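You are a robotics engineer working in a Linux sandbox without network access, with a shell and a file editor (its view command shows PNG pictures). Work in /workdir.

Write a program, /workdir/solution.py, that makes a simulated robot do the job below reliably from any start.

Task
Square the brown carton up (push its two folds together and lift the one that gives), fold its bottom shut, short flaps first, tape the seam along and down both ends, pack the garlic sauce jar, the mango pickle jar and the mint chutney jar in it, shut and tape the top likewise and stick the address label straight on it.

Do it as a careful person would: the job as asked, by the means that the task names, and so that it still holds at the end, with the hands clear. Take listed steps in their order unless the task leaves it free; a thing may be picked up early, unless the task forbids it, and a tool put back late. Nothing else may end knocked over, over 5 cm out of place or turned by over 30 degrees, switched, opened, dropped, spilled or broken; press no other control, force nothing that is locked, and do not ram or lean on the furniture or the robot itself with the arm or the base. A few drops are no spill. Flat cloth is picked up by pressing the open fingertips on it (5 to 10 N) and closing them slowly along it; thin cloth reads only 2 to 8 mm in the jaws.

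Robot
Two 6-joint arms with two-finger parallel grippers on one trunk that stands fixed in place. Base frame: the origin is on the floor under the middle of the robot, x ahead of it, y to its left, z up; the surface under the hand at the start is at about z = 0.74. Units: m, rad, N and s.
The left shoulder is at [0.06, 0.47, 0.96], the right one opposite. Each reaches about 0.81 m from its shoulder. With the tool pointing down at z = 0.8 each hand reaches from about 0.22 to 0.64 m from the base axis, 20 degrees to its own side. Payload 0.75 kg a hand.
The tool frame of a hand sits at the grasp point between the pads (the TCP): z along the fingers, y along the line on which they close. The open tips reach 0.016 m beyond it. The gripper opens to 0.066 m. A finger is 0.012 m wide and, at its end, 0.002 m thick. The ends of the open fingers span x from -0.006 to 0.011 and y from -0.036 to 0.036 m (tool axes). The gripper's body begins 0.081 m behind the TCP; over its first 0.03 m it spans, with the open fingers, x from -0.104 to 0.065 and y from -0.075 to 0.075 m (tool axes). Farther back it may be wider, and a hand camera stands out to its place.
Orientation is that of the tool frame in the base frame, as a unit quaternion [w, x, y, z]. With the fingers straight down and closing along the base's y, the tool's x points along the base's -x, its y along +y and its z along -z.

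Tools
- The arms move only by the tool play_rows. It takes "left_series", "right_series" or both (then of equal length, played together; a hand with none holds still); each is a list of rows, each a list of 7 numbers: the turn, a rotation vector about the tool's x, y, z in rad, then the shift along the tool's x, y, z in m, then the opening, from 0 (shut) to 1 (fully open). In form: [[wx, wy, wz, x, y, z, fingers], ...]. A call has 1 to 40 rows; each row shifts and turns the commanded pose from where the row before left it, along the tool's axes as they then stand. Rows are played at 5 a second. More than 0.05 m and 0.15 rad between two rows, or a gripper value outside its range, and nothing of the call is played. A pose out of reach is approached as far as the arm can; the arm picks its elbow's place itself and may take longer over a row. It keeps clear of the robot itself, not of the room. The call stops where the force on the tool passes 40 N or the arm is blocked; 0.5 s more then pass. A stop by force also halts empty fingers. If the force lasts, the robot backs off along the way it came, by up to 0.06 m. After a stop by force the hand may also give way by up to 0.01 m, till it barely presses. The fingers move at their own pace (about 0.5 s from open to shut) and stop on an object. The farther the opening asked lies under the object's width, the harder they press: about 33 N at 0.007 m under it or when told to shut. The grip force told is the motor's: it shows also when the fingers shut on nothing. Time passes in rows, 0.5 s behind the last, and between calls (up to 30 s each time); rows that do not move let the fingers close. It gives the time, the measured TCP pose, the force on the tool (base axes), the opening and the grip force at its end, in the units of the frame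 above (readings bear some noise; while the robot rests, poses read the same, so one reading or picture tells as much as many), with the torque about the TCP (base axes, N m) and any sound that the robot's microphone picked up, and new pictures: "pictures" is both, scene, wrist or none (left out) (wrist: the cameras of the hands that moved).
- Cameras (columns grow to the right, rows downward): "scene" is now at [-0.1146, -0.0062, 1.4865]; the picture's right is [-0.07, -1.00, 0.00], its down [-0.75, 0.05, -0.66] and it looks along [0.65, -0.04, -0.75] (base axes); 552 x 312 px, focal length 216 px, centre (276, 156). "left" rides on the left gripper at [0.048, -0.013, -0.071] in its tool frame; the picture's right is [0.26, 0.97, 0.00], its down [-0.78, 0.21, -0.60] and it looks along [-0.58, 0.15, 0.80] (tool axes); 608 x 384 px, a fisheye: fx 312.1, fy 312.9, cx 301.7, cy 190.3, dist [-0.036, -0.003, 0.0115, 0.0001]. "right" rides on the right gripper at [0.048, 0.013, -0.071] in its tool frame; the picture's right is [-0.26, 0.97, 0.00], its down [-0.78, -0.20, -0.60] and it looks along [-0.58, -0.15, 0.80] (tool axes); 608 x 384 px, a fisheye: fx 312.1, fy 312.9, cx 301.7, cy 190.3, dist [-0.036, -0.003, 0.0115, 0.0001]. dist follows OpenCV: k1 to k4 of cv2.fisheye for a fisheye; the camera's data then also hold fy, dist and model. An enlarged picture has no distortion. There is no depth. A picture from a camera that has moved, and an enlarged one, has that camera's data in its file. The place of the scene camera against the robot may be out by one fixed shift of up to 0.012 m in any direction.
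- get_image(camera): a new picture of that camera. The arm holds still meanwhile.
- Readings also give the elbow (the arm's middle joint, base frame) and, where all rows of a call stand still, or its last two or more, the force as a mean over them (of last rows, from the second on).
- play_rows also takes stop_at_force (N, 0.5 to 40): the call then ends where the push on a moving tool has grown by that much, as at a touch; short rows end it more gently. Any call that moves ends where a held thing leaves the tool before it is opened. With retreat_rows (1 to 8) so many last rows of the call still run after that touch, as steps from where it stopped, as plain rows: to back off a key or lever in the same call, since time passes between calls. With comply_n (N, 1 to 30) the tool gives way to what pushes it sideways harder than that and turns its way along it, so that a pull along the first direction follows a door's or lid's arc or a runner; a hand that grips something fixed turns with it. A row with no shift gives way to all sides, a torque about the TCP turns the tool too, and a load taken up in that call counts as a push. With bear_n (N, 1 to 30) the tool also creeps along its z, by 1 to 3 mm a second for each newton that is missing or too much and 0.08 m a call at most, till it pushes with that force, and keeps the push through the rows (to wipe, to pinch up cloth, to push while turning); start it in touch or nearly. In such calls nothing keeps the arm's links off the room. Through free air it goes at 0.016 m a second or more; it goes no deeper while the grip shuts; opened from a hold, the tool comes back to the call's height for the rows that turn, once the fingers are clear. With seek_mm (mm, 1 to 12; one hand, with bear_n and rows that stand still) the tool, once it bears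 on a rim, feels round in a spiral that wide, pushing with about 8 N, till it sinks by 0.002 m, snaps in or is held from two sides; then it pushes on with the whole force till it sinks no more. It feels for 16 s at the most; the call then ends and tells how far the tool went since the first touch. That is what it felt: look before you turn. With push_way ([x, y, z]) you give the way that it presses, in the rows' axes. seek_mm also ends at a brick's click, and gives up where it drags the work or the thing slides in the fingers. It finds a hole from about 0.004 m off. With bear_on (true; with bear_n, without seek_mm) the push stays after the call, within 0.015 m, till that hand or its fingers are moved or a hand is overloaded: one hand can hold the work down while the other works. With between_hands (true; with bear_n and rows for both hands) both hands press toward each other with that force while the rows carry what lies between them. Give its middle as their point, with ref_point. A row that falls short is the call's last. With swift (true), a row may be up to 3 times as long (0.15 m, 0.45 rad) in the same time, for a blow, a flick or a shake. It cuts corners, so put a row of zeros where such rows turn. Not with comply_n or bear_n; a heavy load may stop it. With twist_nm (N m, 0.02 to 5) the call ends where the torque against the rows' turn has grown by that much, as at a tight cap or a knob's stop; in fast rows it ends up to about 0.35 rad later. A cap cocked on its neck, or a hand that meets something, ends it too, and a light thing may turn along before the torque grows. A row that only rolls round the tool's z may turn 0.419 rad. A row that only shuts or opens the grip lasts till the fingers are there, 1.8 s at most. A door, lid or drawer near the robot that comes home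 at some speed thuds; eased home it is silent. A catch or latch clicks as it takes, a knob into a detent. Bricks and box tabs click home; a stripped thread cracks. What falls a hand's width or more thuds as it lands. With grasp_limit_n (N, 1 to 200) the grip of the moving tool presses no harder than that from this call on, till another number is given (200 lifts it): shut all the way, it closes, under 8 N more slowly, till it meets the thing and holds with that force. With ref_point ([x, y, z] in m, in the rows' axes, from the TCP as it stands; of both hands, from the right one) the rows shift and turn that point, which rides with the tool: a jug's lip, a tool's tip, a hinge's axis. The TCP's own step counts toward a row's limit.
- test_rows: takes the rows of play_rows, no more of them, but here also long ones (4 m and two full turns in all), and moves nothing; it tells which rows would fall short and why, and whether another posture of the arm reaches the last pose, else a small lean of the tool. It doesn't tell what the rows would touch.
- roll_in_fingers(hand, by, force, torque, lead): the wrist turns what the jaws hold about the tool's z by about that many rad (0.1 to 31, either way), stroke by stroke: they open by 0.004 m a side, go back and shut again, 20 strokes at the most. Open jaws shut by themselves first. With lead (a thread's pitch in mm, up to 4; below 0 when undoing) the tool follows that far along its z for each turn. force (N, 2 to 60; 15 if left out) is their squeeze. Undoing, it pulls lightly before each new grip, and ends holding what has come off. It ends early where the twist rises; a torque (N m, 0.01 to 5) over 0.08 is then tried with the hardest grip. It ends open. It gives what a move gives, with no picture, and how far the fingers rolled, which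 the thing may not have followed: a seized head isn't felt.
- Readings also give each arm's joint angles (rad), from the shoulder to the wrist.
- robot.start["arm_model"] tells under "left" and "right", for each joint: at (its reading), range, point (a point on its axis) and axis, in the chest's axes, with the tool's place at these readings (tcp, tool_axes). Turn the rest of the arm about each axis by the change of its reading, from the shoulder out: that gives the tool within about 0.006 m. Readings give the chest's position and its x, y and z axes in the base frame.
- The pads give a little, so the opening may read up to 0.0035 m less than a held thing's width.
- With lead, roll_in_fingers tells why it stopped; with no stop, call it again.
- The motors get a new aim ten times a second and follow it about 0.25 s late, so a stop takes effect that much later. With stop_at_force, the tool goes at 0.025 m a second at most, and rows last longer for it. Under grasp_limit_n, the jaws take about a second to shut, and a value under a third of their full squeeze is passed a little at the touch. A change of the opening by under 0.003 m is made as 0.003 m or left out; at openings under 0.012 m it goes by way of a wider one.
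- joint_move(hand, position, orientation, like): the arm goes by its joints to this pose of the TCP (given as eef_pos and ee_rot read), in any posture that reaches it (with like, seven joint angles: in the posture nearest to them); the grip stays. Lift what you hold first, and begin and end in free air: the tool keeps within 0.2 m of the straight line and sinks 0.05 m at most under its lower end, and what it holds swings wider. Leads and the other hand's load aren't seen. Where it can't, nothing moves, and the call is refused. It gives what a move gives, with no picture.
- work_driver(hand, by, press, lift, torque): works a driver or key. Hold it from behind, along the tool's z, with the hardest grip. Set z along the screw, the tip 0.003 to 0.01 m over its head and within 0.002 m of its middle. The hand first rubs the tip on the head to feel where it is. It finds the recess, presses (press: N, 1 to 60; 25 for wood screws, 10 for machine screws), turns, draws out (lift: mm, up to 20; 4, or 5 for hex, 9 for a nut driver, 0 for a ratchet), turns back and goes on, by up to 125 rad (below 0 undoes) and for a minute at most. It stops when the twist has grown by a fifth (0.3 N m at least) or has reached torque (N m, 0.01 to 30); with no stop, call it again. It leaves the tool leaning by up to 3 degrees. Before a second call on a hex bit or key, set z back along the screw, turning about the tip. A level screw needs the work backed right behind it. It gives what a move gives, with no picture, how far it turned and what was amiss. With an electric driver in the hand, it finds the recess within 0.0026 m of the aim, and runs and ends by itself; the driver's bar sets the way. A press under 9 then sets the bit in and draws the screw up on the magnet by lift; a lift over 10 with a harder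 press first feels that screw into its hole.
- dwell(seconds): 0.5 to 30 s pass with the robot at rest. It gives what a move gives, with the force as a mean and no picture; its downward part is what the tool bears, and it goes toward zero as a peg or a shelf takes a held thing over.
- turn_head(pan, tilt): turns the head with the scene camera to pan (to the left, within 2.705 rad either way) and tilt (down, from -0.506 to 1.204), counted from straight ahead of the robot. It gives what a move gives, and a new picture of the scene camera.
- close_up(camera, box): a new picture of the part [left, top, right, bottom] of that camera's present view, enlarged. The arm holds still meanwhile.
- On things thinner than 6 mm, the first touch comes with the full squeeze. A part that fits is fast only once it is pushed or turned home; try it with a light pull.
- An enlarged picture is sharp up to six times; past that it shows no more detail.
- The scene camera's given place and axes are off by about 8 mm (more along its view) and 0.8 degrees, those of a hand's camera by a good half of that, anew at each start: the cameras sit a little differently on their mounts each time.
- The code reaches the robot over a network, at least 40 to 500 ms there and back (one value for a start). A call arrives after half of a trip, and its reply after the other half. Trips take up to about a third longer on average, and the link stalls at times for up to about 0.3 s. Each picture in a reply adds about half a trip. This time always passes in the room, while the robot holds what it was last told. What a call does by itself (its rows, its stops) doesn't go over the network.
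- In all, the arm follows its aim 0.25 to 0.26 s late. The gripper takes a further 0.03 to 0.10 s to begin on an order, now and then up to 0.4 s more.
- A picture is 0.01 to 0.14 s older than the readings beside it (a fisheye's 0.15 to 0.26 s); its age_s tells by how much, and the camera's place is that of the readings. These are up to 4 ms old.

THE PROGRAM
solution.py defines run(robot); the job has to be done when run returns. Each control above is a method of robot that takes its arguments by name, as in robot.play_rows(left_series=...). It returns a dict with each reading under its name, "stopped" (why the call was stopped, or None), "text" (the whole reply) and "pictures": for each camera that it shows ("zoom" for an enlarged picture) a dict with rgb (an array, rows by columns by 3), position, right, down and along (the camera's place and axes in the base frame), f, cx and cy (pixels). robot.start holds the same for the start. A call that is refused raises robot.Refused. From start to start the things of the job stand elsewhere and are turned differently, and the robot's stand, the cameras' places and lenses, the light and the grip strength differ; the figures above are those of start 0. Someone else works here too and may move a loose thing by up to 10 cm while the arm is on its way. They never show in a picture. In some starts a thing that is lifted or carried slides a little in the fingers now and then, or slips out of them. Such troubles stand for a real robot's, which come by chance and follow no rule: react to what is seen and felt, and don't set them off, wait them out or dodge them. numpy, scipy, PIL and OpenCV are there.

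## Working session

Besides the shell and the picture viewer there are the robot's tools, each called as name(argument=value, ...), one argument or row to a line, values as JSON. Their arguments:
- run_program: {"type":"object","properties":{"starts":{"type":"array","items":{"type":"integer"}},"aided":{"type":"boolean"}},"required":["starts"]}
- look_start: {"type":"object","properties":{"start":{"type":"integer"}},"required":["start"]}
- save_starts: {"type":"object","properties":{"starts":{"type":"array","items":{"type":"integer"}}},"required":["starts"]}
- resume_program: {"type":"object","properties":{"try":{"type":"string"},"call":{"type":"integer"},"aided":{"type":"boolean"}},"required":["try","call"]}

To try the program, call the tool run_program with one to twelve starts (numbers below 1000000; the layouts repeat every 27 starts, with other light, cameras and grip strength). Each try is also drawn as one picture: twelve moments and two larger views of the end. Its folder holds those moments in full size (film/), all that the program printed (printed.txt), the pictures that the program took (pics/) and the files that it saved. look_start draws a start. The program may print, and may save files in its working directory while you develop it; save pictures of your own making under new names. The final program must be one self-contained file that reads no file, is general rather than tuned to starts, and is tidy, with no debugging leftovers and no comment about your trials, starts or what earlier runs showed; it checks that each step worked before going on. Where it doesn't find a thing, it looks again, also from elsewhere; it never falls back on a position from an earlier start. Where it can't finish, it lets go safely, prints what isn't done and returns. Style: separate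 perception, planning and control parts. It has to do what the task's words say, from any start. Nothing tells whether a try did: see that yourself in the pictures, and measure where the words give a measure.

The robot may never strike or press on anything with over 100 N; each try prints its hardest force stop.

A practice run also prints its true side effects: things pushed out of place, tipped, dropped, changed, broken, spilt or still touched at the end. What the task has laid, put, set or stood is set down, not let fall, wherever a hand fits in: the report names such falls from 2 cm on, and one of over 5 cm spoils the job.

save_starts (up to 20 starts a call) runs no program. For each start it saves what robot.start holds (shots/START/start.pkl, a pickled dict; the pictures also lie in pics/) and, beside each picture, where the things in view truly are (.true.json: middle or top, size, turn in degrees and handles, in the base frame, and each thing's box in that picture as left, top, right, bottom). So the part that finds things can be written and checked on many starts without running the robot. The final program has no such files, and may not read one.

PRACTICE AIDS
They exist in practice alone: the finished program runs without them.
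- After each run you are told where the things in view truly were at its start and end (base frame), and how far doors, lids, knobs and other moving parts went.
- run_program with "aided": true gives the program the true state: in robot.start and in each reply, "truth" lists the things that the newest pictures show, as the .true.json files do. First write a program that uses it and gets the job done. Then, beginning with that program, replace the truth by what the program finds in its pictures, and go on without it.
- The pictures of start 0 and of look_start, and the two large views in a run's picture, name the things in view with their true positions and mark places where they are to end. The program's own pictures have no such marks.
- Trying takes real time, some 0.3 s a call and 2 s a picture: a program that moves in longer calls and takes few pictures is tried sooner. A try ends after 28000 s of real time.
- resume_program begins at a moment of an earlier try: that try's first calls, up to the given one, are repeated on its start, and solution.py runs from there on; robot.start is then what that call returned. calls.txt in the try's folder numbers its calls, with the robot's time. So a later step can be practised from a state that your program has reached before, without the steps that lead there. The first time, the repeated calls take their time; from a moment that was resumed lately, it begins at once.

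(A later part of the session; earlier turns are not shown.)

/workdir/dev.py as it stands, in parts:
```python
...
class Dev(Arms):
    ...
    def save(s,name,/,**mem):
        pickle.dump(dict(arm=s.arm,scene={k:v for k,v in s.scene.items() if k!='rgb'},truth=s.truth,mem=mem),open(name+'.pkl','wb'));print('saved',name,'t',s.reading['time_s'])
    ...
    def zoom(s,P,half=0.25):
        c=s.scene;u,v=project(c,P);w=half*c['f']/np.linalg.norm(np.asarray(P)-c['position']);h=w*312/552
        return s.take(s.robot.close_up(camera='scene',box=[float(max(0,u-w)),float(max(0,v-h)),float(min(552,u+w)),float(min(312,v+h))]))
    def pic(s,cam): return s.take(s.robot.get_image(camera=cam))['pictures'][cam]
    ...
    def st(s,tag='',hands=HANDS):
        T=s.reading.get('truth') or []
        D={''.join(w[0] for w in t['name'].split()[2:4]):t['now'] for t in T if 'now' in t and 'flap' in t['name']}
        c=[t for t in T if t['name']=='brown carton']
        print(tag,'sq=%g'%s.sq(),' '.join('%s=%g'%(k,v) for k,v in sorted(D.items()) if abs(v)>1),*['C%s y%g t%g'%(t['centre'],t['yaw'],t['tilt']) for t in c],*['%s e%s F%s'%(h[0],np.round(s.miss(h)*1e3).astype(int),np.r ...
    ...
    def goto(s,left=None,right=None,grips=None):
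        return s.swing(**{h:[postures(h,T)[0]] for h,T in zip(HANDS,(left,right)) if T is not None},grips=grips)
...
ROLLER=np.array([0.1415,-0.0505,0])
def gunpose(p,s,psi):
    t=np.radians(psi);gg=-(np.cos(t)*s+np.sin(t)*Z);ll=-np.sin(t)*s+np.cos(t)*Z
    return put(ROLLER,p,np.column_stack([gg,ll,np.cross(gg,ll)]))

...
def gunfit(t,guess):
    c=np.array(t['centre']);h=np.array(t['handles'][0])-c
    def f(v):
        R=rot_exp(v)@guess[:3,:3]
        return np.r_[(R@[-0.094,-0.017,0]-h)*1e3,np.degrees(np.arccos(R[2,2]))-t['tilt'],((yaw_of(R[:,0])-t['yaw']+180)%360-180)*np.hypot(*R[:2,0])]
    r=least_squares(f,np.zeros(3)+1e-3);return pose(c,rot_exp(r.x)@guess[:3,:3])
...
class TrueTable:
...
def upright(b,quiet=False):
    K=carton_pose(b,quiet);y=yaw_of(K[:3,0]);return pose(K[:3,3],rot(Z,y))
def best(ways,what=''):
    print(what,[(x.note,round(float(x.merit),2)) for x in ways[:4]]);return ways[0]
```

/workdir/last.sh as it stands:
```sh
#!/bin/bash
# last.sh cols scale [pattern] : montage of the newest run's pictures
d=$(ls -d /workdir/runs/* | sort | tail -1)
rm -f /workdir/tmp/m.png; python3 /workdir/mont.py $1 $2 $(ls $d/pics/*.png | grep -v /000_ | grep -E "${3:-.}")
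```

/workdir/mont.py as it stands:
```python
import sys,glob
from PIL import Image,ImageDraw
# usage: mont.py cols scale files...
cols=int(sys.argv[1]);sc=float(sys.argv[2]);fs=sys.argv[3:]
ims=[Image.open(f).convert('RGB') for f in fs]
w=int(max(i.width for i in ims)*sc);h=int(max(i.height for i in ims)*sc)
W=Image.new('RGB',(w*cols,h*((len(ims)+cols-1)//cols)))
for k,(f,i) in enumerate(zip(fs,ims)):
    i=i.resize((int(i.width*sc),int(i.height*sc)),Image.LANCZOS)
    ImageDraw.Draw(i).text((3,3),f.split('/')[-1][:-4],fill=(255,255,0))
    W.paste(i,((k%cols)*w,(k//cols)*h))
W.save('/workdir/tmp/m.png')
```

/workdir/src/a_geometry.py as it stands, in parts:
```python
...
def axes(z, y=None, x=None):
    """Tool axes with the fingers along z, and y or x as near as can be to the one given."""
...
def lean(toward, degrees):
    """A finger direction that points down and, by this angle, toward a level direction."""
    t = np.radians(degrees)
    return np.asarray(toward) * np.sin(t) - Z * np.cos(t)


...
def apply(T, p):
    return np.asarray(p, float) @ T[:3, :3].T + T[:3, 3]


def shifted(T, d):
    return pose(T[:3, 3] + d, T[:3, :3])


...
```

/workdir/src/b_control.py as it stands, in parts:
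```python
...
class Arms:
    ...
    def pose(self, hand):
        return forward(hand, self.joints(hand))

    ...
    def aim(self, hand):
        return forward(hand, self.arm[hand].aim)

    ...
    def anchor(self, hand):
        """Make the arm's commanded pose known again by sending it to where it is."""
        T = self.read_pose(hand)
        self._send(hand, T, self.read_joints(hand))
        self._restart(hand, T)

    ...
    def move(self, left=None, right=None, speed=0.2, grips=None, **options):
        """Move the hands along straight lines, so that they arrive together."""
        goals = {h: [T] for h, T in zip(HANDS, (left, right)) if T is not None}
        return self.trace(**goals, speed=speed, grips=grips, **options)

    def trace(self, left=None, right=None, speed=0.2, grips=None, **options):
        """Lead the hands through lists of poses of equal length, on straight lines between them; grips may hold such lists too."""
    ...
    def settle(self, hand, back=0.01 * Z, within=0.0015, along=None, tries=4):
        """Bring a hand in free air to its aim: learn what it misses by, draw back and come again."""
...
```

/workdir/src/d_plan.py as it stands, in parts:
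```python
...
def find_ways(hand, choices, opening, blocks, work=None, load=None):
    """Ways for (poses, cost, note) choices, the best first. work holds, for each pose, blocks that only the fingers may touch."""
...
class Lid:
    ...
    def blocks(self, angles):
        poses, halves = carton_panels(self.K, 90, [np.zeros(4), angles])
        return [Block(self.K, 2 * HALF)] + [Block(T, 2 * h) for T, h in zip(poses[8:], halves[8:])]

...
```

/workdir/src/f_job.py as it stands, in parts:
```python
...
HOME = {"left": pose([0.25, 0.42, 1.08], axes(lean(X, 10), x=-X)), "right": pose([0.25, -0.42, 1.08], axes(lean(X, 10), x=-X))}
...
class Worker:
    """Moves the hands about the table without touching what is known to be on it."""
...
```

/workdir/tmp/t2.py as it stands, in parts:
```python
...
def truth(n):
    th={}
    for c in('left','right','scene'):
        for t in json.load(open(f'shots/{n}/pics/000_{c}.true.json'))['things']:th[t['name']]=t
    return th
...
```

run_program(
  starts=[0],
  aided=true,
)

```text
start 0: the program crashed; ended at 18 s after 9 calls; force stops 1, the hardest at 52 N; side effects: none; picture: runs/056_start0/film.png
truly, at the start (base frame, m): brown carton middle [0.442, -0.068, 0.742], turned -69.0 degrees; garlic sauce jar middle [0.42, 0.348, 0.782], turned -90.0 degrees; brown carton inside top [0.401, -0.085, 0.813], turned -69.0 degrees; mango pickle jar middle [0.42, 0.268, 0.782], turned -90.0 degrees; mint chutney jar middle [0.42, 0.188, 0.782], turned -90.0 degrees; address label middle [0.56, 0.224, 0.815], turned -101.0 degrees; brown carton left bottom flap middle [0.353, -0.066, 0.748], turned to 0.0 degrees (shut 90.0, open 0.0); brown carton front bottom flap middle [0.362, -0.1, 0.742], turned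 to 0.0 degrees (shut 90.0, open 0.0); brown carton left wall middle [0.429, -0.036, 0.748], turned to 2.0 degrees (shut 90.0, open 0.0); brown carton left top flap middle [0.506, -0.006, 0.748], turned to 0.0 degrees (shut 90.0, open 0.0); brown carton front top flap middle [0.523, -0.037, 0.742], turned to 0.0 degrees (shut 90.0, open 0.0); brown carton back bottom flap middle [0.413, -0.23, 0.751], turned to 0.0 degrees (shut 90.0, open 0.0); brown carton back wall middle [0.493, -0.199, 0.751], turned to 178.0 degrees (shut 90.0, open 0.0); preserves board middle [0.42, 0.268, 0.744], turned -90.0 degrees; brown carton back top flap middle [0.574, -0.167, 0.751], turned to 0.0 degrees (shut 90.0, open 0.0); label feeder middle [0.592, 0.217, 0.777], turned -101.0 degrees
truly, at the end (base frame, m): brown carton middle [0.474, -0.199, 0.742], turned -90.0 degrees; garlic sauce jar middle [0.42, 0.348, 0.782], turned -90.0 degrees; brown carton inside top [0.43, -0.199, 0.813], turned -90.0 degrees; mango pickle jar middle [0.42, 0.268, 0.782], turned -90.0 degrees; mint chutney jar middle [0.42, 0.188, 0.782], turned -90.0 degrees; address label middle [0.56, 0.224, 0.815], turned -101.0 degrees; red tape gun middle [0.503, -0.588, 0.769], turned 47.0 degrees; brown carton right wall middle [0.474, -0.374, 0.744], turned to 2.0 degrees (shut 90.0, open 0.0); brown carton right bottom flap middle [0.392, -0.374, 0.744], turned to 0.0 degrees (shut 90.0, open 0.0); brown carton back wall middle [0.474, -0.339, 0.751], turned to 178.0 degrees (shut 90.0, open 0.0); brown carton back bottom flap middle [0.388, -0.339, 0.751], turned to 0.0 degrees (shut 90.0, open 0.0); brown carton right top flap middle [0.557, -0.374, 0.744], turned to 0.1 degrees (shut 90.0, open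 0.0); brown carton back top flap middle [0.561, -0.339, 0.751], turned to 0.0 degrees (shut 90.0, open 0.0); preserves board middle [0.42, 0.268, 0.744], turned -90.0 degrees; label feeder middle [0.592, 0.217, 0.777], turned -101.0 degrees; brown carton front bottom flap middle [0.388, -0.199, 0.742], turned to 0.1 degrees (shut 90.0, open 0.0)
truly, parts that move: brown carton left bottom flap turns from 90 (shut) to 0 (open) degrees: 0 at the start, 0 to 0 on the way, 0 at the end; brown carton front bottom flap turns from 90 (shut) to 0 (open) degrees: 0 at the start, 0 to 0.1 on the way, 0.1 at the end; brown carton left wall turns from 90 (shut) to 0 (open) degrees: 2 at the start, 2 to 2 on the way, 2 at the end; brown carton left top flap turns from 90 (shut) to 0 (open) degrees: 0 at the start, 0 to 0 on the way, 0 at the end; brown carton front top flap turns from 90 (shut) to 0 (open) degrees: 0 at the start, 0 to 0.2 on the way, 0.2 at the end; brown carton back bottom flap turns from 90 (shut) to 0 (open) degrees: 0 at the start, 0 to 0 on the way, 0 at the end; brown carton back wall turns from 90 (shut) to 0 (open) degrees: 178 at the start, 178 to 178 on the way, 178 at the end; brown carton back top flap turns from 90 (shut) to 0 (open) degrees: 0 at the start, 0 to 0 on the way, 0 at the end
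odule>
  File "solution.py", line 24, in run
    b.move(right=shifted(b.aim('right'),0.15*Z),speed=0.1);refit()
                                                           ~~~~~^^
  File "solution.py", line 21, in refit
    G=gunfit(b.truth['red tape gun'],b.pose('right')@np.linalg.inv(H));H=np.linalg.inv(G)@b.pose('right')
  File "/workdir/dev.py", line 79, in gunfit
    r=least_squares(f,np.zeros(3)+1e-3);return pose(c,rot_exp(r.x)@guess[:3,:3])
    return func(*args, **kwargs)
    result = trf(vector_fun.fun, vector_fun.jac, x0, f0, J0, lb, ub, ftol, xtol,
                 gtol, max_nfev, x_scale, loss_function, tr_solver,
                 tr_options.copy(), verbose, callback=callback_wrapped)
    return trf_no_bounds(
        fun, jac, x0, f0, J0, ftol, xtol, gtol, max_nfev, x_scale,
        loss_function, tr_solver, tr_options, verbose, callback=callback)
    U, s, V = svd(J_h, full_matrices=False)
              ~~~^^^^^^^^^^^^^^^^^^^^^^^^^^
    return f(*arrays, *other_args, **kwargs)
    a1 = _asarray_validated(a, check_finite=check_finite)
    a = toarray(a)
    raise ValueError(
        "array must not contain infs or NaNs")
ValueError: array must not contain infs or NaNs
```

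resume_program(
  try="055_start0",
  call=137,
  aided=true,
)

```text
start 0: the program ran to its end; ended at 247 s after 21 calls; force stops 0; side effects: carton back bottom is still touched; carton front bottom is still touched; tape gun is still touched; picture: runs/057_start0/film.png
truly, at the start (base frame, m): brown carton middle [0.442, -0.068, 0.742], turned -69.0 degrees; garlic sauce jar middle [0.42, 0.348, 0.782], turned -90.0 degrees; brown carton inside top [0.401, -0.085, 0.813], turned -69.0 degrees; mango pickle jar middle [0.42, 0.268, 0.782], turned -90.0 degrees; mint chutney jar middle [0.42, 0.188, 0.782], turned -90.0 degrees; address label middle [0.56, 0.224, 0.815], turned -101.0 degrees; brown carton left bottom flap middle [0.353, -0.066, 0.748], turned to 0.0 degrees (shut 90.0, open 0.0); brown carton front bottom flap middle [0.362, -0.1, 0.742], turned to 0.0 degrees (shut 90.0, open 0.0); brown carton left wall middle [0.429, -0.036, 0.748], turned to 2.0 degrees (shut 90.0, open 0.0); brown carton left top flap middle [0.506, -0.006, 0.748], turned to 0.0 degrees (shut 90.0, open 0.0); brown carton front top flap middle [0.523, -0.037, 0.742], turned to 0.0 degrees (shut 90.0, open 0.0); brown carton back bottom flap middle [0.413, -0.23, 0.751], turned to 0.0 degrees (shut 90.0, open 0.0); brown carton back wall middle [0.493, -0.199, 0.751], turned to 178.0 degrees (shut 90.0, open 0.0); preserves board middle [0.42, 0.268, 0.744], turned -90.0 degrees; brown carton back top flap middle [0.574, -0.167, 0.751], turned to 0.0 degrees (shut 90.0, open 0.0); label feeder middle [0.592, 0.217, 0.777], turned -101.0 degrees
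truly, at the end (base frame, m): brown carton middle [0.35, -0.073, 0.861], turned -96.0 degrees; garlic sauce jar middle [0.42, 0.348, 0.782], turned -90.0 degrees; brown carton inside top [0.422, -0.08, 0.906], turned -96.0 degrees; mango pickle jar middle [0.42, 0.268, 0.782], turned -90.0 degrees; mint chutney jar middle [0.42, 0.188, 0.782], turned -90.0 degrees; address label middle [0.56, 0.224, 0.815], turned -101.0 degrees; brown carton left bottom flap middle [0.427, -0.012, 0.908], turned to 90.0 degrees (shut 90.0, open 0.0); brown carton front bottom flap middle [0.386, -0.076, 0.912], turned to 90.3 degrees (shut 90.0, open 0.0); brown carton back bottom flap middle [0.457, -0.089, 0.913], turned to 89.2 degrees (shut 90.0, open 0.0); red tape gun middle [0.393, -0.301, 1.07], turned 83.0 degrees; brown carton left wall middle [0.432, 0.024, 0.861], turned to 87.8 degrees (shut 90.0, open 0.0); brown carton back wall middle [0.493, -0.092, 0.861], turned to 92.2 degrees (shut 90.0, open 0.0); brown carton right bottom flap middle [0.415, -0.153, 0.908], turned to 90.0 degrees (shut 90.0, open 0.0); brown carton right wall middle [0.411, -0.189, 0.861], turned to 87.8 degrees (shut 90.0, open 0.0); brown carton left top flap middle [0.432, 0.024, 0.779], turned to 0.0 degrees (shut 90.0, open 0.0); brown carton back top flap middle [0.491, -0.092, 0.775], turned to 3.2 degrees (shut 90.0, open 0.0)
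truly, parts that move: brown carton left bottom flap turns from 90 (shut) to 0 (open) degrees: 0 at the start, 0 to 100 on the way, 90 at the end; brown carton front bottom flap turns from 90 (shut) to 0 (open) degrees: 0 at the start, 0 to 90.3 on the way, 90.3 at the end; brown carton left wall turns from 90 (shut) to 0 (open) degrees: 2 at the start, 2 to 92.6 on the way, 87.8 at the end; brown carton left top flap turns from 90 (shut) to 0 (open) degrees: 0 at the start, 0 to 0 on the way, 0 at the end; brown carton front top flap turns from 90 (shut) to 0 (open) degrees: 0 at the start, -0.5 to 2.8 on the way, 0.2 at the end; brown carton back bottom flap turns from 90 (shut) to 0 (open) degrees: 0 at the start, -1.2 to 90 on the way, 89.2 at the end; brown carton back wall turns from 90 (shut) to 0 (open) degrees: 178 at the start, 87.4 to 178 on the way, 92.2 at the end; brown carton back top flap turns from 90 (shut) to 0 (open) degrees: 0 at the start, -0.4 to 3.2 on the way, 3.2 at the end
at sq=87.4 bt=1.2 rb=88.5 C[0.348, -0.071, 0.861] y-96 t90 r e[ 2 -1  3] F[ 0 -2 11]
gap 0.0219 33.0
H [-0.04   -0.0169 -0.0066] [ 0.2644 -0.01   -0.9644] [ 0.0156  0.9999 -0.0061] beta 15.3
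H [-0.0422 -0.0149 -0.0079] [ 0.3252 -0.0062 -0.9456] [ 0.0156  0.9999 -0.0012] beta 19.0
gun [(0, 1.0), (0, 1.0)]
right 0 merit 1.00
    [ 0.91 -0.3   2.16 -1.36  0.95 -1.43] ease 0.67 {}
    [ 0.96 -0.13  2.22 -1.51  0.97 -1.13] ease 0.68 {}
    [ 0.99 -0.07  2.16 -1.49  1.   -1.14] ease 0.70 {}
    [ 0.99 -0.15  2.04 -1.37  1.03 -1.37] ease 0.72 {}
    [ 1.07  0.02  1.84 -1.34  1.11 -1.38] ease 0.77 {}
    [ 1.16  0.33  1.41 -1.28  1.25 -1.57] ease 0.69 {}
hold [((1, 40, -0.03), 0.6), ((1, 40, -0.03), 0.6), ((-1, 40, -0.03), 0.6), ((-1, 40, -0.03), 0.6)]
H [-0.0402 -0.0178 -0.0087] [ 0.3422 -0.0151 -0.9395] [ 0.0116  0.9999 -0.0119] beta 20.0
held sq=87.4 bb=81.7 bt=1.2 fb=83.2 lb=89.5 rb=89.5 C[0.348, -0.071, 0.861] y-96 t90 l e[ 3 -2 10] F[ 6 -4 16] r e[-1  2 -3] F[ 6  6 -5]
{'left': 0.01440483753051891}
insist sq=87.8 bb=89.1 bt=3.2 fb=90.3 lb=90 rb=90 C[0.35, -0.073, 0.861] y-96 t90 l e[ 5 -3 19] F[ 9 -5 22] r e[-2  2 -4] F[ 4  6 -5]
saved held t 247.0
```

```bash
cd /workdir && tail -2 runs/057_start0/calls.txt && cat > solution.py <<'E'
import sys
sys.path.insert(0,'/workdir')
from dev import *
def run(robot):
    fake=type(robot).__name__=='Fake'
    b=Dev(robot,'/workdir/runs/057_start0/held.pkl');H=b.mem['H']
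    K=pose([0.421,-0.083,0.861],rot(Z,-96))
    s=-K[:3,0];c=np.r_[K[:2,3],0.913];seen=set(b.truth)
    def rep(t,z=True):
        nonlocal H
        if z:b.zoom(c-0.06*s,0.2)
        b.st(t)
        for k,v in b.truth.items():
            if k not in seen:print('NEW',v);seen.add(k)
        if z and not fake:
            G=gunfit(b.truth['red tape gun'],b.pose('right')@np.linalg.inv(H));p=apply(G,ROLLER)-c;Hn=np.linalg.inv(G)@b.pose('right')
            print('     roller s %.4f r %.4f up %.4f'%(p@s,p@np.cross(Z,s),p[2]),'beta %.1f'%np.degrees(np.arctan2(Hn[0,2],-Hn[2,2])))
    gun=lambda a,up,psi:gunpose(c+a*s+up*Z,s,psi)@H
    b.move(right=gun(-0.14,-0.05,97));b.settle('right');rep('near')
    b.move(right=gun(-0.11,-0.05,97),speed=0.04);rep('press')
    b.move(right=gun(-0.11,-0.01,97),speed=0.04);rep('up')
    b.trace(right=[gun(-0.11,0.0,95),gun(-0.105,0.005,92),gun(-0.095,0.003,90)],speed=0.03);rep('edge')
    b.move(right=gun(-0.05,0.002,90),speed=0.04);rep('top')
    print(b.truth['red tape gun'])
    b.save('top',H=H)
E
python3 fake.py 0 runs/057_start0/held.pkl 2>&1 | tail -3
```

```text
157 247.0 s play_rows
158 247.2 s close_up
{'name': 'red tape gun', 'centre': [0.393, -0.301, 1.07], 'size': [0.307, 0.125, 0.058], 'yaw': 83.0, 'tilt': 90, 'foot_top_z': [0.916, 1.224], 'handles': [[0.395, -0.285, 1.164]]}
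saved top t 10.4
dry run ok: t=10 calls=7
```

resume_program(
  try="057_start0",
  call=158,
  aided=true,
)

```text
start 0: the program ran to its end; ended at 260 s after 12 calls; force stops 0; side effects: carton back bottom is still touched; carton front bottom is still touched; tape gun is still touched; picture: runs/058_start0/film.png
truly, at the start (base frame, m): brown carton middle [0.442, -0.068, 0.742], turned -69.0 degrees; garlic sauce jar middle [0.42, 0.348, 0.782], turned -90.0 degrees; brown carton inside top [0.401, -0.085, 0.813], turned -69.0 degrees; mango pickle jar middle [0.42, 0.268, 0.782], turned -90.0 degrees; mint chutney jar middle [0.42, 0.188, 0.782], turned -90.0 degrees; address label middle [0.56, 0.224, 0.815], turned -101.0 degrees; brown carton left bottom flap middle [0.353, -0.066, 0.748], turned to 0.0 degrees (shut 90.0, open 0.0); brown carton front bottom flap middle [0.362, -0.1, 0.742], turned to 0.0 degrees (shut 90.0, open 0.0); brown carton left wall middle [0.429, -0.036, 0.748], turned to 2.0 degrees (shut 90.0, open 0.0); brown carton left top flap middle [0.506, -0.006, 0.748], turned to 0.0 degrees (shut 90.0, open 0.0); brown carton front top flap middle [0.523, -0.037, 0.742], turned to 0.0 degrees (shut 90.0, open 0.0); brown carton back bottom flap middle [0.413, -0.23, 0.751], turned to 0.0 degrees (shut 90.0, open 0.0); brown carton back wall middle [0.493, -0.199, 0.751], turned to 178.0 degrees (shut 90.0, open 0.0); preserves board middle [0.42, 0.268, 0.744], turned -90.0 degrees; brown carton back top flap middle [0.574, -0.167, 0.751], turned to 0.0 degrees (shut 90.0, open 0.0); label feeder middle [0.592, 0.217, 0.777], turned -101.0 degrees
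truly, at the end (base frame, m): brown carton middle [0.35, -0.073, 0.861], turned -96.0 degrees; garlic sauce jar middle [0.42, 0.348, 0.782], turned -90.0 degrees; brown carton inside top [0.422, -0.08, 0.906], turned -96.0 degrees; mango pickle jar middle [0.42, 0.268, 0.782], turned -90.0 degrees; mint chutney jar middle [0.42, 0.188, 0.782], turned -90.0 degrees; address label middle [0.56, 0.224, 0.815], turned -101.0 degrees; brown carton left bottom flap middle [0.428, -0.012, 0.908], turned to 90.0 degrees (shut 90.0, open 0.0); brown carton front bottom flap middle [0.386, -0.076, 0.912], turned to 90.3 degrees (shut 90.0, open 0.0); brown carton back bottom flap middle [0.457, -0.089, 0.912], turned to 89.6 degrees (shut 90.0, open 0.0); red tape gun middle [0.412, -0.205, 1.068], turned -95.0 degrees; brown carton left wall middle [0.433, 0.024, 0.861], turned to 87.9 degrees (shut 90.0, open 0.0); brown carton back wall middle [0.493, -0.092, 0.861], turned to 92.1 degrees (shut 90.0, open 0.0); brown carton right bottom flap middle [0.415, -0.154, 0.908], turned to 90.0 degrees (shut 90.0, open 0.0); brown carton right wall middle [0.411, -0.189, 0.861], turned to 87.9 degrees (shut 90.0, open 0.0); brown carton left top flap middle [0.433, 0.024, 0.779], turned to 0.0 degrees (shut 90.0, open 0.0); brown carton front top flap middle [0.349, -0.073, 0.775], turned to -1.4 degrees (shut 90.0, open 0.0)
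truly, parts that move: brown carton left bottom flap turns from 90 (shut) to 0 (open) degrees: 0 at the start, 0 to 90 on the way, 90 at the end; brown carton front bottom flap turns from 90 (shut) to 0 (open) degrees: 0 at the start, 0 to 90.3 on the way, 90.3 at the end; brown carton left wall turns from 90 (shut) to 0 (open) degrees: 2 at the start, 2 to 87.9 on the way, 87.9 at the end; brown carton left top flap turns from 90 (shut) to 0 (open) degrees: 0 at the start, 0 to 0 on the way, 0 at the end; brown carton front top flap turns from 90 (shut) to 0 (open) degrees: 0 at the start, -1.4 to 0.4 on the way, -1.4 at the end; brown carton back bottom flap turns from 90 (shut) to 0 (open) degrees: 0 at the start, 0 to 89.6 on the way, 89.6 at the end; brown carton back wall turns from 90 (shut) to 0 (open) degrees: 178 at the start, 92.1 to 178 on the way, 92.1 at the end; brown carton back top flap turns from 90 (shut) to 0 (open) degrees: 0 at the start, 0 to 0 on the way, 0 at the end
near sq=87.8 bb=89.5 fb=90.3 ft=-1.4 lb=90 rb=90 C[0.35, -0.073, 0.861] y-96 t90 l e[ 5 -3 19] F[ 6 -1 23] r e[ 0 -1  0] F[2 1 2]
     roller s -0.1391 r 0.0034 up -0.0503 beta 19.6
press sq=87.9 bb=89.5 fb=90.3 ft=-1.4 lb=90 rb=90 C[0.35, -0.073, 0.861] y-96 t90 l e[ 5 -3 18] F[ 5  0 22] r e[-1 -4  0] F[ -7 -15  -6]
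     roller s -0.1213 r -0.0004 up -0.0539 beta 19.9
up sq=87.9 bb=89.5 fb=90.3 ft=-1.4 lb=90 rb=90 C[0.35, -0.073, 0.861] y-96 t90 l e[ 5 -3 19] F[ 4  1 21] r e[-1 -3 -4] F[  2  -3 -14]
     roller s -0.1200 r 0.0038 up -0.0168 beta 19.7
NOTE ['heard: rip']
edge sq=87.9 bb=89.5 fb=90.3 ft=-1.4 lb=90 rb=90 C[0.35, -0.073, 0.861] y-96 t90 l e[ 5 -3 19] F[ 3  0 20] r e[ 0 -8  4] F[ -6 -18  -4]
     roller s -0.1188 r 0.0004 up 0.0026 beta 19.6
top sq=87.9 bb=89.6 fb=90.3 ft=-1.4 lb=90 rb=90 C[0.35, -0.073, 0.861] y-96 t90 l e[ 5 -3 19] F[ 4  0 20] r e[ 3 -9  8] F[ -5 -18  -1]
     roller s -0.1167 r -0.0004 up 0.0049 beta 18.7
{'name': 'red tape gun', 'centre': [0.412, -0.205, 1.068], 'size': [0.307, 0.125, 0.058], 'yaw': -95.0, 'tilt': 89, 'foot_top_z': [0.902, 1.234], 'handles': [[0.414, -0.161, 1.152]]}
saved top t 259.8
```

```bash
cd /workdir && ./last.sh 3 0.8
```

```text
(no output)
```

View /workdir/tmp/m.png

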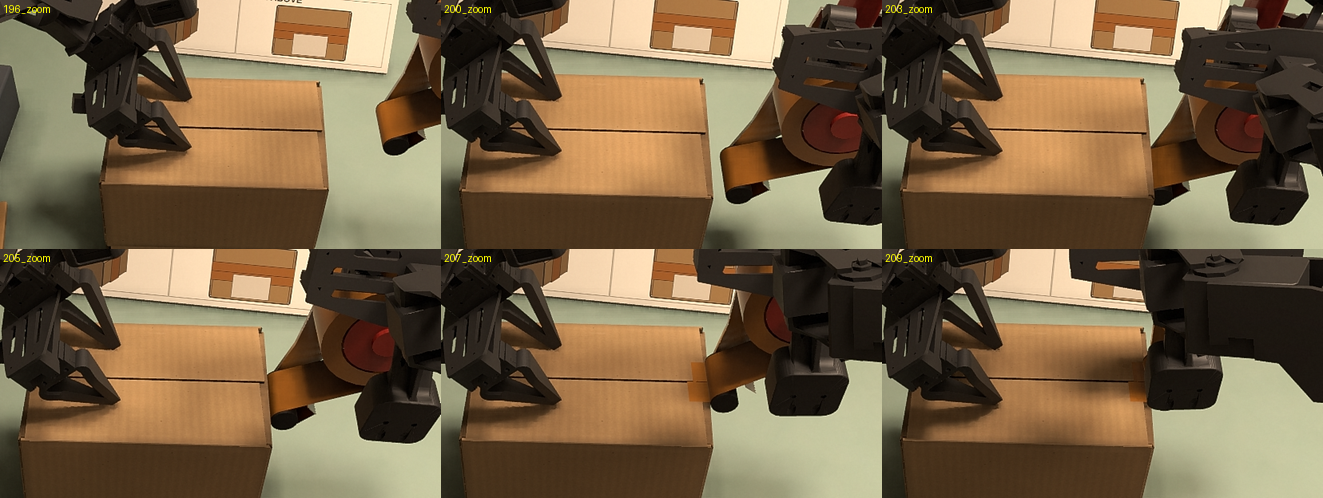

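```bash
cd /workdir && python3 - <<'E'
from PIL import Image
ims=[Image.open(f'runs/058_start0/pics/{n}_zoom.png').convert('RGB') for n in (200,205,207,209)]
print(ims[0].size)
M=Image.new('RGB',(1320,660))
for k,i in enumerate(ims[1:]):
    M.paste(i.crop((280,70,440,310)).resize((440,660),Image.LANCZOS),(k*440,0))
M.save('tmp/m.png')
E
cat runs/058_start0/calls.txt | tail -14; python3 -c "
import json
print(open('/workdir/runs/058_start0/pics/207_zoom.json').read()[:600])"
```

```text
(552, 312)
157 247.0 s play_rows
158 247.2 s close_up
159 248.5 s play_rows
160 249.8 s play_rows
161 251.1 s play_rows
162 251.3 s close_up
163 252.8 s play_rows
164 253.0 s close_up
165 254.9 s play_rows
166 255.1 s close_up
167 257.7 s play_rows
168 257.8 s close_up
169 259.8 s play_rows
170 259.9 s close_up
{"position": [-0.115, -0.0062, 1.4864], "right": [-0.0665, -0.9978, 0.0], "down": [-0.753, 0.0502, -0.6561], "along": [0.6546, -0.0436, -0.7547], "f": 1093.5, "cx": 135.2, "cy": 197.0, "age_s": 0.033}
```

View /workdir/tmp/m.png

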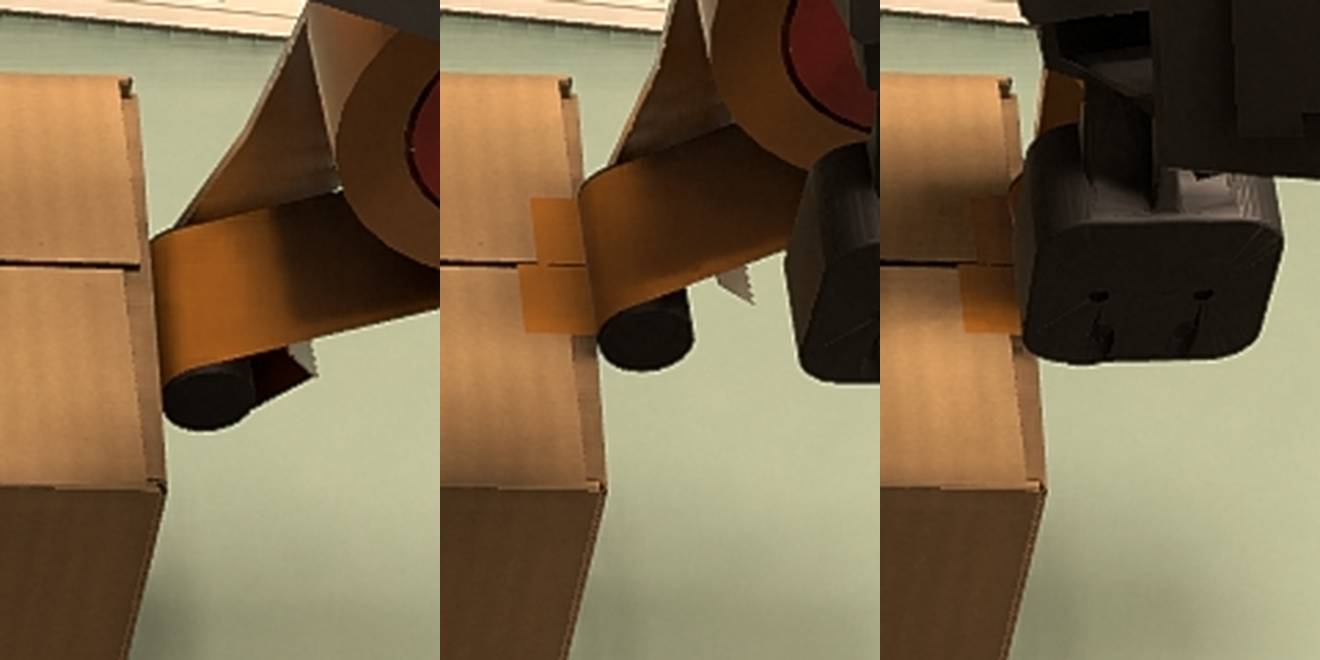

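```bash
cd /workdir
cat >> dev.py <<'E'
class Taper:
    def __init__(s,b,K,H,top=0.913):
        s.b=b;s.K=K;s.H=H;s.s=-K[:3,0];s.c=np.r_[K[:2,3],top];s.seen=set(b.truth);s.fake=type(b.robot).__name__=='Fake'
    def __call__(s,a,up,psi,side=0):return gunpose(s.c+a*s.s+up*Z+side*np.cross(Z,s.s),s.s,psi)@s.H
    def rep(s,t,z=True,at=0.0,half=0.2):
        b=s.b
        if z:b.zoom(s.c+at*s.s,half)
        b.st(t)
        for k,v in b.truth.items():
            if k not in s.seen:print('NEW',v);s.seen.add(k)
        G=b.pose('right')@np.linalg.inv(s.H);p=apply(G,ROLLER)-s.c
        print('     read roller s %.4f r %.4f up %.4f psi %.1f'%(p@s.s,p@np.cross(Z,s.s),p[2],np.degrees(np.arctan2(-G[2,0],-G[:3,0]@s.s))),end=' ')
        if z and not s.fake and any(t['name']=='red tape gun' for t in b.reading['truth']):
            G=gunfit(b.truth['red tape gun'],G);p=apply(G,ROLLER)-s.c;Hn=np.linalg.inv(G)@b.pose('right')
            print('true s %.4f r %.4f up %.4f'%(p@s.s,p@np.cross(Z,s.s),p[2]),'beta %.1f'%np.degrees(np.arctan2(Hn[0,2],-Hn[2,2])),end='')
        print()
E
cat > solution.py <<'E'
import sys
sys.path.insert(0,'/workdir')
from dev import *
def run(robot):
    b=Dev(robot,'/workdir/runs/058_start0/top.pkl');H=b.mem['H']
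    K=pose([0.421,-0.083,0.861],rot(Z,-96));gun=Taper(b,K,H);rep=gun.rep
    b.trace(right=[gun(-0.112,0.003,90),gun(-0.11,0.018,90),gun(-0.09,0.016,88)],speed=0.04);rep('over')
    b.move(right=gun(-0.09,0.004,88),speed=0.04);rep('press',False)
    b.move(right=gun(-0.02,0.004,80),speed=0.04);rep('top')
    b.save('half',H=H)
    b.move(left=shifted(b.aim('left'),0.07*Z),speed=0.05);rep('left off')
    b.move(left=shifted(b.aim('left'),0.05*Z+0.12*Y))
    b.move(right=gun(0.03,0.004,80),speed=0.04);rep('more')
    b.save('more',H=H)
    b.move(right=gun(0.02,0.06,80),speed=0.04);rep('lift')
    b.move(right=gun(-0.08,0.12,80),speed=0.04);rep('away')
    b.move(right=gun(-0.25,0.14,80),speed=0.06);rep('away');b.pic('right')
E
python3 fake.py 0 runs/058_start0/top.pkl 2>&1 | tail -3
```

```text
away sq=87.9 bb=89.6 bt=3.2 fb=90.3 ft=-1.4 lb=90 rb=90 C[0.35, -0.073, 0.861] y-96 t90 l e[  2   0 -10] F[0 0 0] r e[-2 -1  3] F[0 0 0]
     read roller s -0.2516 r 0.0006 up 0.1425 psi 80.0 
dry run ok: t=23 calls=10
```

resume_program(
  try="058_start0",
  call=170,
  aided=true,
)

```text
start 0: the program ran to its end; ended at 285 s after 17 calls; force stops 0; side effects: tape gun is still touched; picture: runs/059_start0/film.png
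truly, at the start (base frame, m): brown carton middle [0.442, -0.068, 0.742], turned -69.0 degrees; garlic sauce jar middle [0.42, 0.348, 0.782], turned -90.0 degrees; brown carton inside top [0.401, -0.085, 0.813], turned -69.0 degrees; mango pickle jar middle [0.42, 0.268, 0.782], turned -90.0 degrees; mint chutney jar middle [0.42, 0.188, 0.782], turned -90.0 degrees; address label middle [0.56, 0.224, 0.815], turned -101.0 degrees; brown carton left bottom flap middle [0.353, -0.066, 0.748], turned to 0.0 degrees (shut 90.0, open 0.0); brown carton front bottom flap middle [0.362, -0.1, 0.742], turned to 0.0 degrees (shut 90.0, open 0.0); brown carton left wall middle [0.429, -0.036, 0.748], turned to 2.0 degrees (shut 90.0, open 0.0); brown carton left top flap middle [0.506, -0.006, 0.748], turned to 0.0 degrees (shut 90.0, open 0.0); brown carton front top flap middle [0.523, -0.037, 0.742], turned to 0.0 degrees (shut 90.0, open 0.0); brown carton back bottom flap middle [0.413, -0.23, 0.751], turned to 0.0 degrees (shut 90.0, open 0.0); brown carton back wall middle [0.493, -0.199, 0.751], turned to 178.0 degrees (shut 90.0, open 0.0); preserves board middle [0.42, 0.268, 0.744], turned -90.0 degrees; brown carton back top flap middle [0.574, -0.167, 0.751], turned to 0.0 degrees (shut 90.0, open 0.0); label feeder middle [0.592, 0.217, 0.777], turned -101.0 degrees
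truly, at the end (base frame, m): brown carton middle [0.347, -0.073, 0.861], turned -96.0 degrees; garlic sauce jar middle [0.42, 0.348, 0.782], turned -90.0 degrees; brown carton inside top [0.419, -0.08, 0.906], turned -96.0 degrees; mango pickle jar middle [0.42, 0.268, 0.782], turned -90.0 degrees; mint chutney jar middle [0.42, 0.188, 0.782], turned -90.0 degrees; address label middle [0.56, 0.224, 0.815], turned -101.0 degrees; red tape gun middle [0.388, -0.359, 1.195], turned -109.0 degrees; brown carton left bottom flap middle [0.425, -0.011, 0.908], turned to 90.0 degrees (shut 90.0, open 0.0); brown carton left wall middle [0.429, 0.024, 0.861], turned to 87.9 degrees (shut 90.0, open 0.0); brown carton front bottom flap middle [0.383, -0.076, 0.912], turned to 90.3 degrees (shut 90.0, open 0.0); brown carton back bottom flap middle [0.454, -0.088, 0.912], turned to 90.3 degrees (shut 90.0, open 0.0); brown carton back wall middle [0.49, -0.092, 0.861], turned to 92.1 degrees (shut 90.0, open 0.0); brown carton left top flap middle [0.429, 0.024, 0.779], turned to 0.0 degrees (shut 90.0, open 0.0); brown carton right bottom flap middle [0.412, -0.153, 0.908], turned to 90.0 degrees (shut 90.0, open 0.0); brown carton front top flap middle [0.348, -0.073, 0.775], turned to 1.1 degrees (shut 90.0, open 0.0); brown carton right wall middle [0.408, -0.189, 0.861], turned to 87.9 degrees (shut 90.0, open 0.0)
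truly, parts that move: brown carton left bottom flap turns from 90 (shut) to 0 (open) degrees: 0 at the start, 0 to 90 on the way, 90 at the end; brown carton front bottom flap turns from 90 (shut) to 0 (open) degrees: 0 at the start, 0 to 90.4 on the way, 90.3 at the end; brown carton left wall turns from 90 (shut) to 0 (open) degrees: 2 at the start, 2 to 87.9 on the way, 87.9 at the end; brown carton left top flap turns from 90 (shut) to 0 (open) degrees: 0 at the start, 0 to 0 on the way, 0 at the end; brown carton front top flap turns from 90 (shut) to 0 (open) degrees: 0 at the start, -1.4 to 1.1 on the way, 1.1 at the end; brown carton back bottom flap turns from 90 (shut) to 0 (open) degrees: 0 at the start, 0 to 90.3 on the way, 90.3 at the end; brown carton back wall turns from 90 (shut) to 0 (open) degrees: 178 at the start, 92.1 to 178 on the way, 92.1 at the end; brown carton back top flap turns from 90 (shut) to 0 (open) degrees: 0 at the start, 0 to 0 on the way, 0 at the end
over sq=87.9 bb=90.1 fb=90.3 ft=-1.2 lb=90 rb=90 C[0.35, -0.073, 0.861] y-96 t90 l e[ 5 -3 19] F[ 2  0 20] r e[-1 -1  5] F[ -5 -14  -6]
     read roller s -0.0937 r -0.0002 up 0.0204 psi 87.4 true s -0.1022 r -0.0096 up 0.0128 beta 23.9
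press sq=87.9 bb=90 fb=90.4 lb=90 rb=90 C[0.35, -0.073, 0.861] y-96 t90 l e[ 5 -3 19] F[ 2  2 19] r e[ 0 -1 16] F[ 3  5 14]
     read roller s -0.0922 r -0.0072 up 0.0196 psi 87.5 
NOTE ['heard: rip, rip']
top sq=87.9 bb=90.3 fb=90.4 lb=90 rb=90 C[0.35, -0.073, 0.861] y-96 t90 l e[ 5 -3 20] F[ 3  1 21] r e[-1 -4 14] F[ -4 -14   0]
     read roller s -0.0233 r -0.0044 up 0.0183 psi 80.3 true s -0.0278 r 0.0041 up 0.0125 beta 18.9
saved half t 267.9
left off sq=87.9 bb=90.3 fb=90.3 ft=1.1 lb=90 rb=90 C[0.347, -0.073, 0.861] y-96 t90 l e[ -1   0 -10] F[-3  2 -8] r e[-2 -3 14] F[ -5 -13   1]
     read roller s -0.0225 r -0.0029 up 0.0176 psi 80.1 true s -0.0272 r 0.0071 up 0.0125 beta 18.0
NOTE ['heard: rip']
more sq=87.9 bb=90.3 fb=90.3 ft=1.1 lb=90 rb=90 C[0.347, -0.073, 0.861] y-96 t90 l e[ 4  3 -7] F[ 13 -11   0] r e[-3 -3 15] F[ -5 -17  -1]
     read roller s 0.0278 r -0.0026 up 0.0187 psi 80.2 true s 0.0230 r 0.0081 up 0.0125 beta 18.0
saved more t 274.1
lift sq=87.9 bb=90.3 fb=90.3 ft=1.1 lb=90 rb=90 C[0.347, -0.073, 0.861] y-96 t90 l e[ 4  4 -8] F[11 -9  1] r e[-1  1 -4] F[ -2   0 -13]
     read roller s 0.0208 r 0.0018 up 0.0563 psi 80.1 true s 0.0157 r 0.0114 up 0.0525 beta 18.3
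NOTE ['heard: snap']
away sq=87.9 bb=90.3 fb=90.3 ft=1.1 lb=90 rb=90 C[0.347, -0.073, 0.861] y-96 t90 l e[ 4  4 -7] F[ 9 -7 -2] r e[-3  1 -1] F[ 6 18  4]
     read roller s -0.0784 r 0.0040 up 0.1195 psi 80.4 true s -0.0809 r 0.0119 up 0.1149 beta 18.3
away sq=87.9 bb=90.3 fb=90.3 ft=1.1 lb=90 rb=90 C[0.347, -0.073, 0.861] y-96 t90 l e[ 3  4 -6] F[ 8 -6  0] r e[-3  0 -2] F[ 6 10  4]
     read roller s -0.2494 r 0.0034 up 0.1383 psi 80.3 true s -0.2534 r 0.0124 up 0.1348 beta 17.7
```

```bash
cd /workdir && ./last.sh 3 0.8; cat runs/059_start0/calls.txt | tail -18
```

```text
170 259.9 s close_up
171 263.5 s play_rows
172 263.6 s close_up
173 264.8 s play_rows
174 267.9 s play_rows
175 268.0 s close_up
176 270.4 s play_rows
177 270.5 s close_up
178 272.1 s play_rows
179 274.1 s play_rows
180 274.3 s close_up
181 276.6 s play_rows
182 276.8 s close_up
183 280.6 s play_rows
184 280.7 s close_up
185 284.5 s play_rows
186 284.6 s close_up
187 284.9 s get_image
```

View /workdir/tmp/m.png

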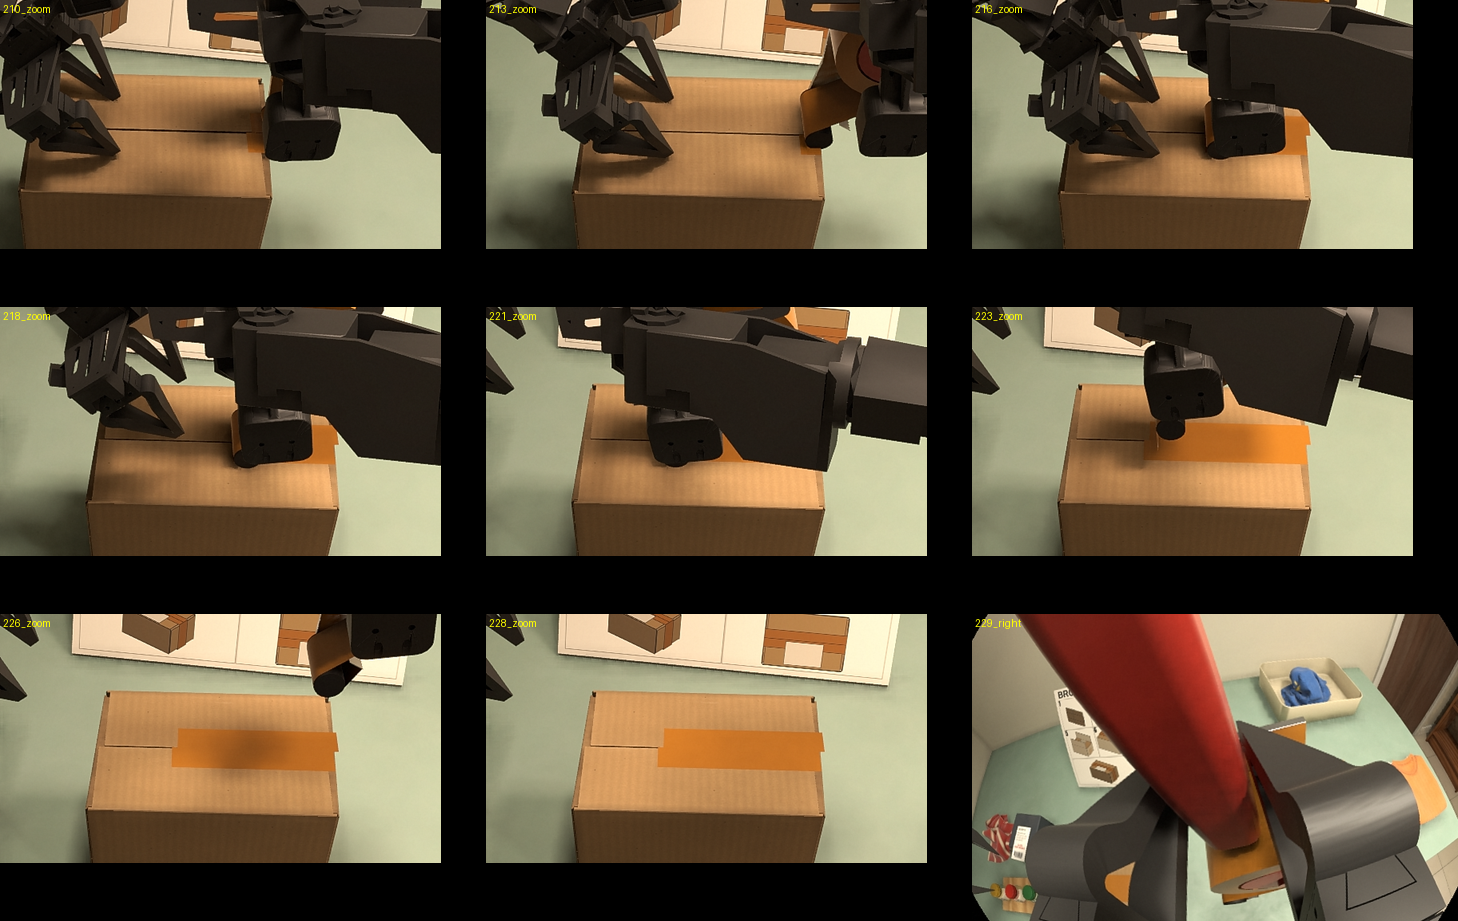

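```bash
cd /workdir
cat > solution.py <<'E'
import sys
sys.path.insert(0,'/workdir')
from dev import *
def run(robot):
    b=Dev(robot,'/workdir/runs/059_start0/more.pkl');H=b.mem['H'];fake=type(robot).__name__=='Fake'
    for h in HANDS:b.anchor(h)
    K=pose([0.419,-0.083,0.861],rot(Z,-96));gun=Taper(b,K,H);rep=gun.rep;s=gun.s
    b.move(right=gun(-0.3,0.14,80))
    R=axes(lean(-s,72),y=b.aim('left')[:3,1]@np.cross(Z,s)*np.cross(Z,s))
    at=lambda a:put([0,0,TIP],gun.c+a*s-0.06*Z,R)
    b.trace(left=[shifted(at(0.14),0.1*Z),at(0.14)]);b.move(left=at(0.108-0.22),speed=0.06);b.move(left=at(-0.06));b.move(left=shifted(at(0.0),0.2*Z))
    b.goto(left=HOME['left']);b.zoom([0.4,-0.3,0.9],0.25)
    K=pose([0.397,-0.30,0.861],rot(Z,-96)) if fake else upright(b)
    gun=Taper(b,K,H);rep=gun.rep
    b.move(right=gun(0.02,0.05,60));b.save('moved',H=H,K=K)
    b.move(right=gun(0.02,0.008,60),speed=0.04);rep('press')
    b.trace(right=[gun(0.02,0.03,60),gun(0.02,0.021,60),gun(0.075,0.021,50)],speed=0.04);rep('hover')
    b.trace(right=[gun(0.075,0.008,45),gun(0.1,0.008,25)],speed=0.04);rep('edge')
    b.trace(right=[gun(0.112,0.012,22),gun(0.124,0.004,20),gun(0.122,-0.01,20),gun(0.114,-0.05,20)],speed=0.03);rep('down')
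    b.save('down',H=H,K=K)
    for psi in(30,40,50):b.move(right=gun(0.116,-0.05,psi),speed=0.04);rep(psi,False)
    b.move(right=gun(0.15,0.1,70),speed=0.06);b.move(right=gun(-0.1,0.2,80));rep('away')
E
python3 fake.py 0 runs/059_start0/more.pkl 2>&1 | tail -5
```

```text
    qs = self.solve(h, poses) if poses is not None else [self.arm[h].aim]
         ~~~~~~~~~~^^^^^^^^^^
  File "/workdir/src/b_control.py", line 137, in solve
    raise Trouble(f"the {hand} hand cannot reach {T[:3, 3].round(3)}")
a_geometry.Trouble: the left hand cannot reach [ 0.409 -0.179  0.858]
```

```bash
cd /workdir && python3 - <<'E'
import re
t=open('solution.py').read()
a=t.index("    R=axes(lean(-s,72)");b=t.index("    b.goto(left=HOME")
t=t[:a]+'''    tab=TrueTable(b);w=Worker(b,tab);tab.skip=('red tape gun',);tab.K=K;tab.ends=(FLAP,0);ch=[]
    for f,t in itertools.product((1,-1),(70,80)):
        R=axes(lean(-s,t),y=f*np.cross(Z,s));at=lambda a:put([0,0,TIP],gun.c+a*s-0.04*Z,R)
        ch.append(([shifted(at(0.14),0.1*Z),at(0.14),at(0.05),at(-0.03),at(-0.105),at(-0.05),shifted(at(0.02),0.15*Z)],0,(f,t)))
    l=best(find_ways('left',ch,1.0,tab.blocks()));w.go(left=l.path[0]);b.trace(left=l.poses[1:],speed=0.08);tab.K=None
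'''+t[b:]
open('solution.py','w').write(t)
E
python3 fake.py 0 runs/059_start0/more.pkl 2>&1 | tail -5
```

```text
50 sq=87.9 bb=90.3 bt=3.2 fb=90.3 ft=1.1 lb=90 rb=90 C[0.347, -0.073, 0.861] y-96 t90 l e[ 3  0 -4] F[0 0 0] r e[-2  1  5] F[0 0 0]
     read roller s 0.1169 r 0.0000 up -0.0454 psi 50.2 
away sq=87.9 bb=90.3 bt=3.2 fb=90.3 ft=1.1 lb=90 rb=90 C[0.347, -0.073, 0.861] y-96 t90 l e[ 3  0 -4] F[0 0 0] r e[-3 -1  2] F[0 0 0]
     read roller s -0.1019 r 0.0016 up 0.2016 psi 79.9 
dry run ok: t=46 calls=17
```

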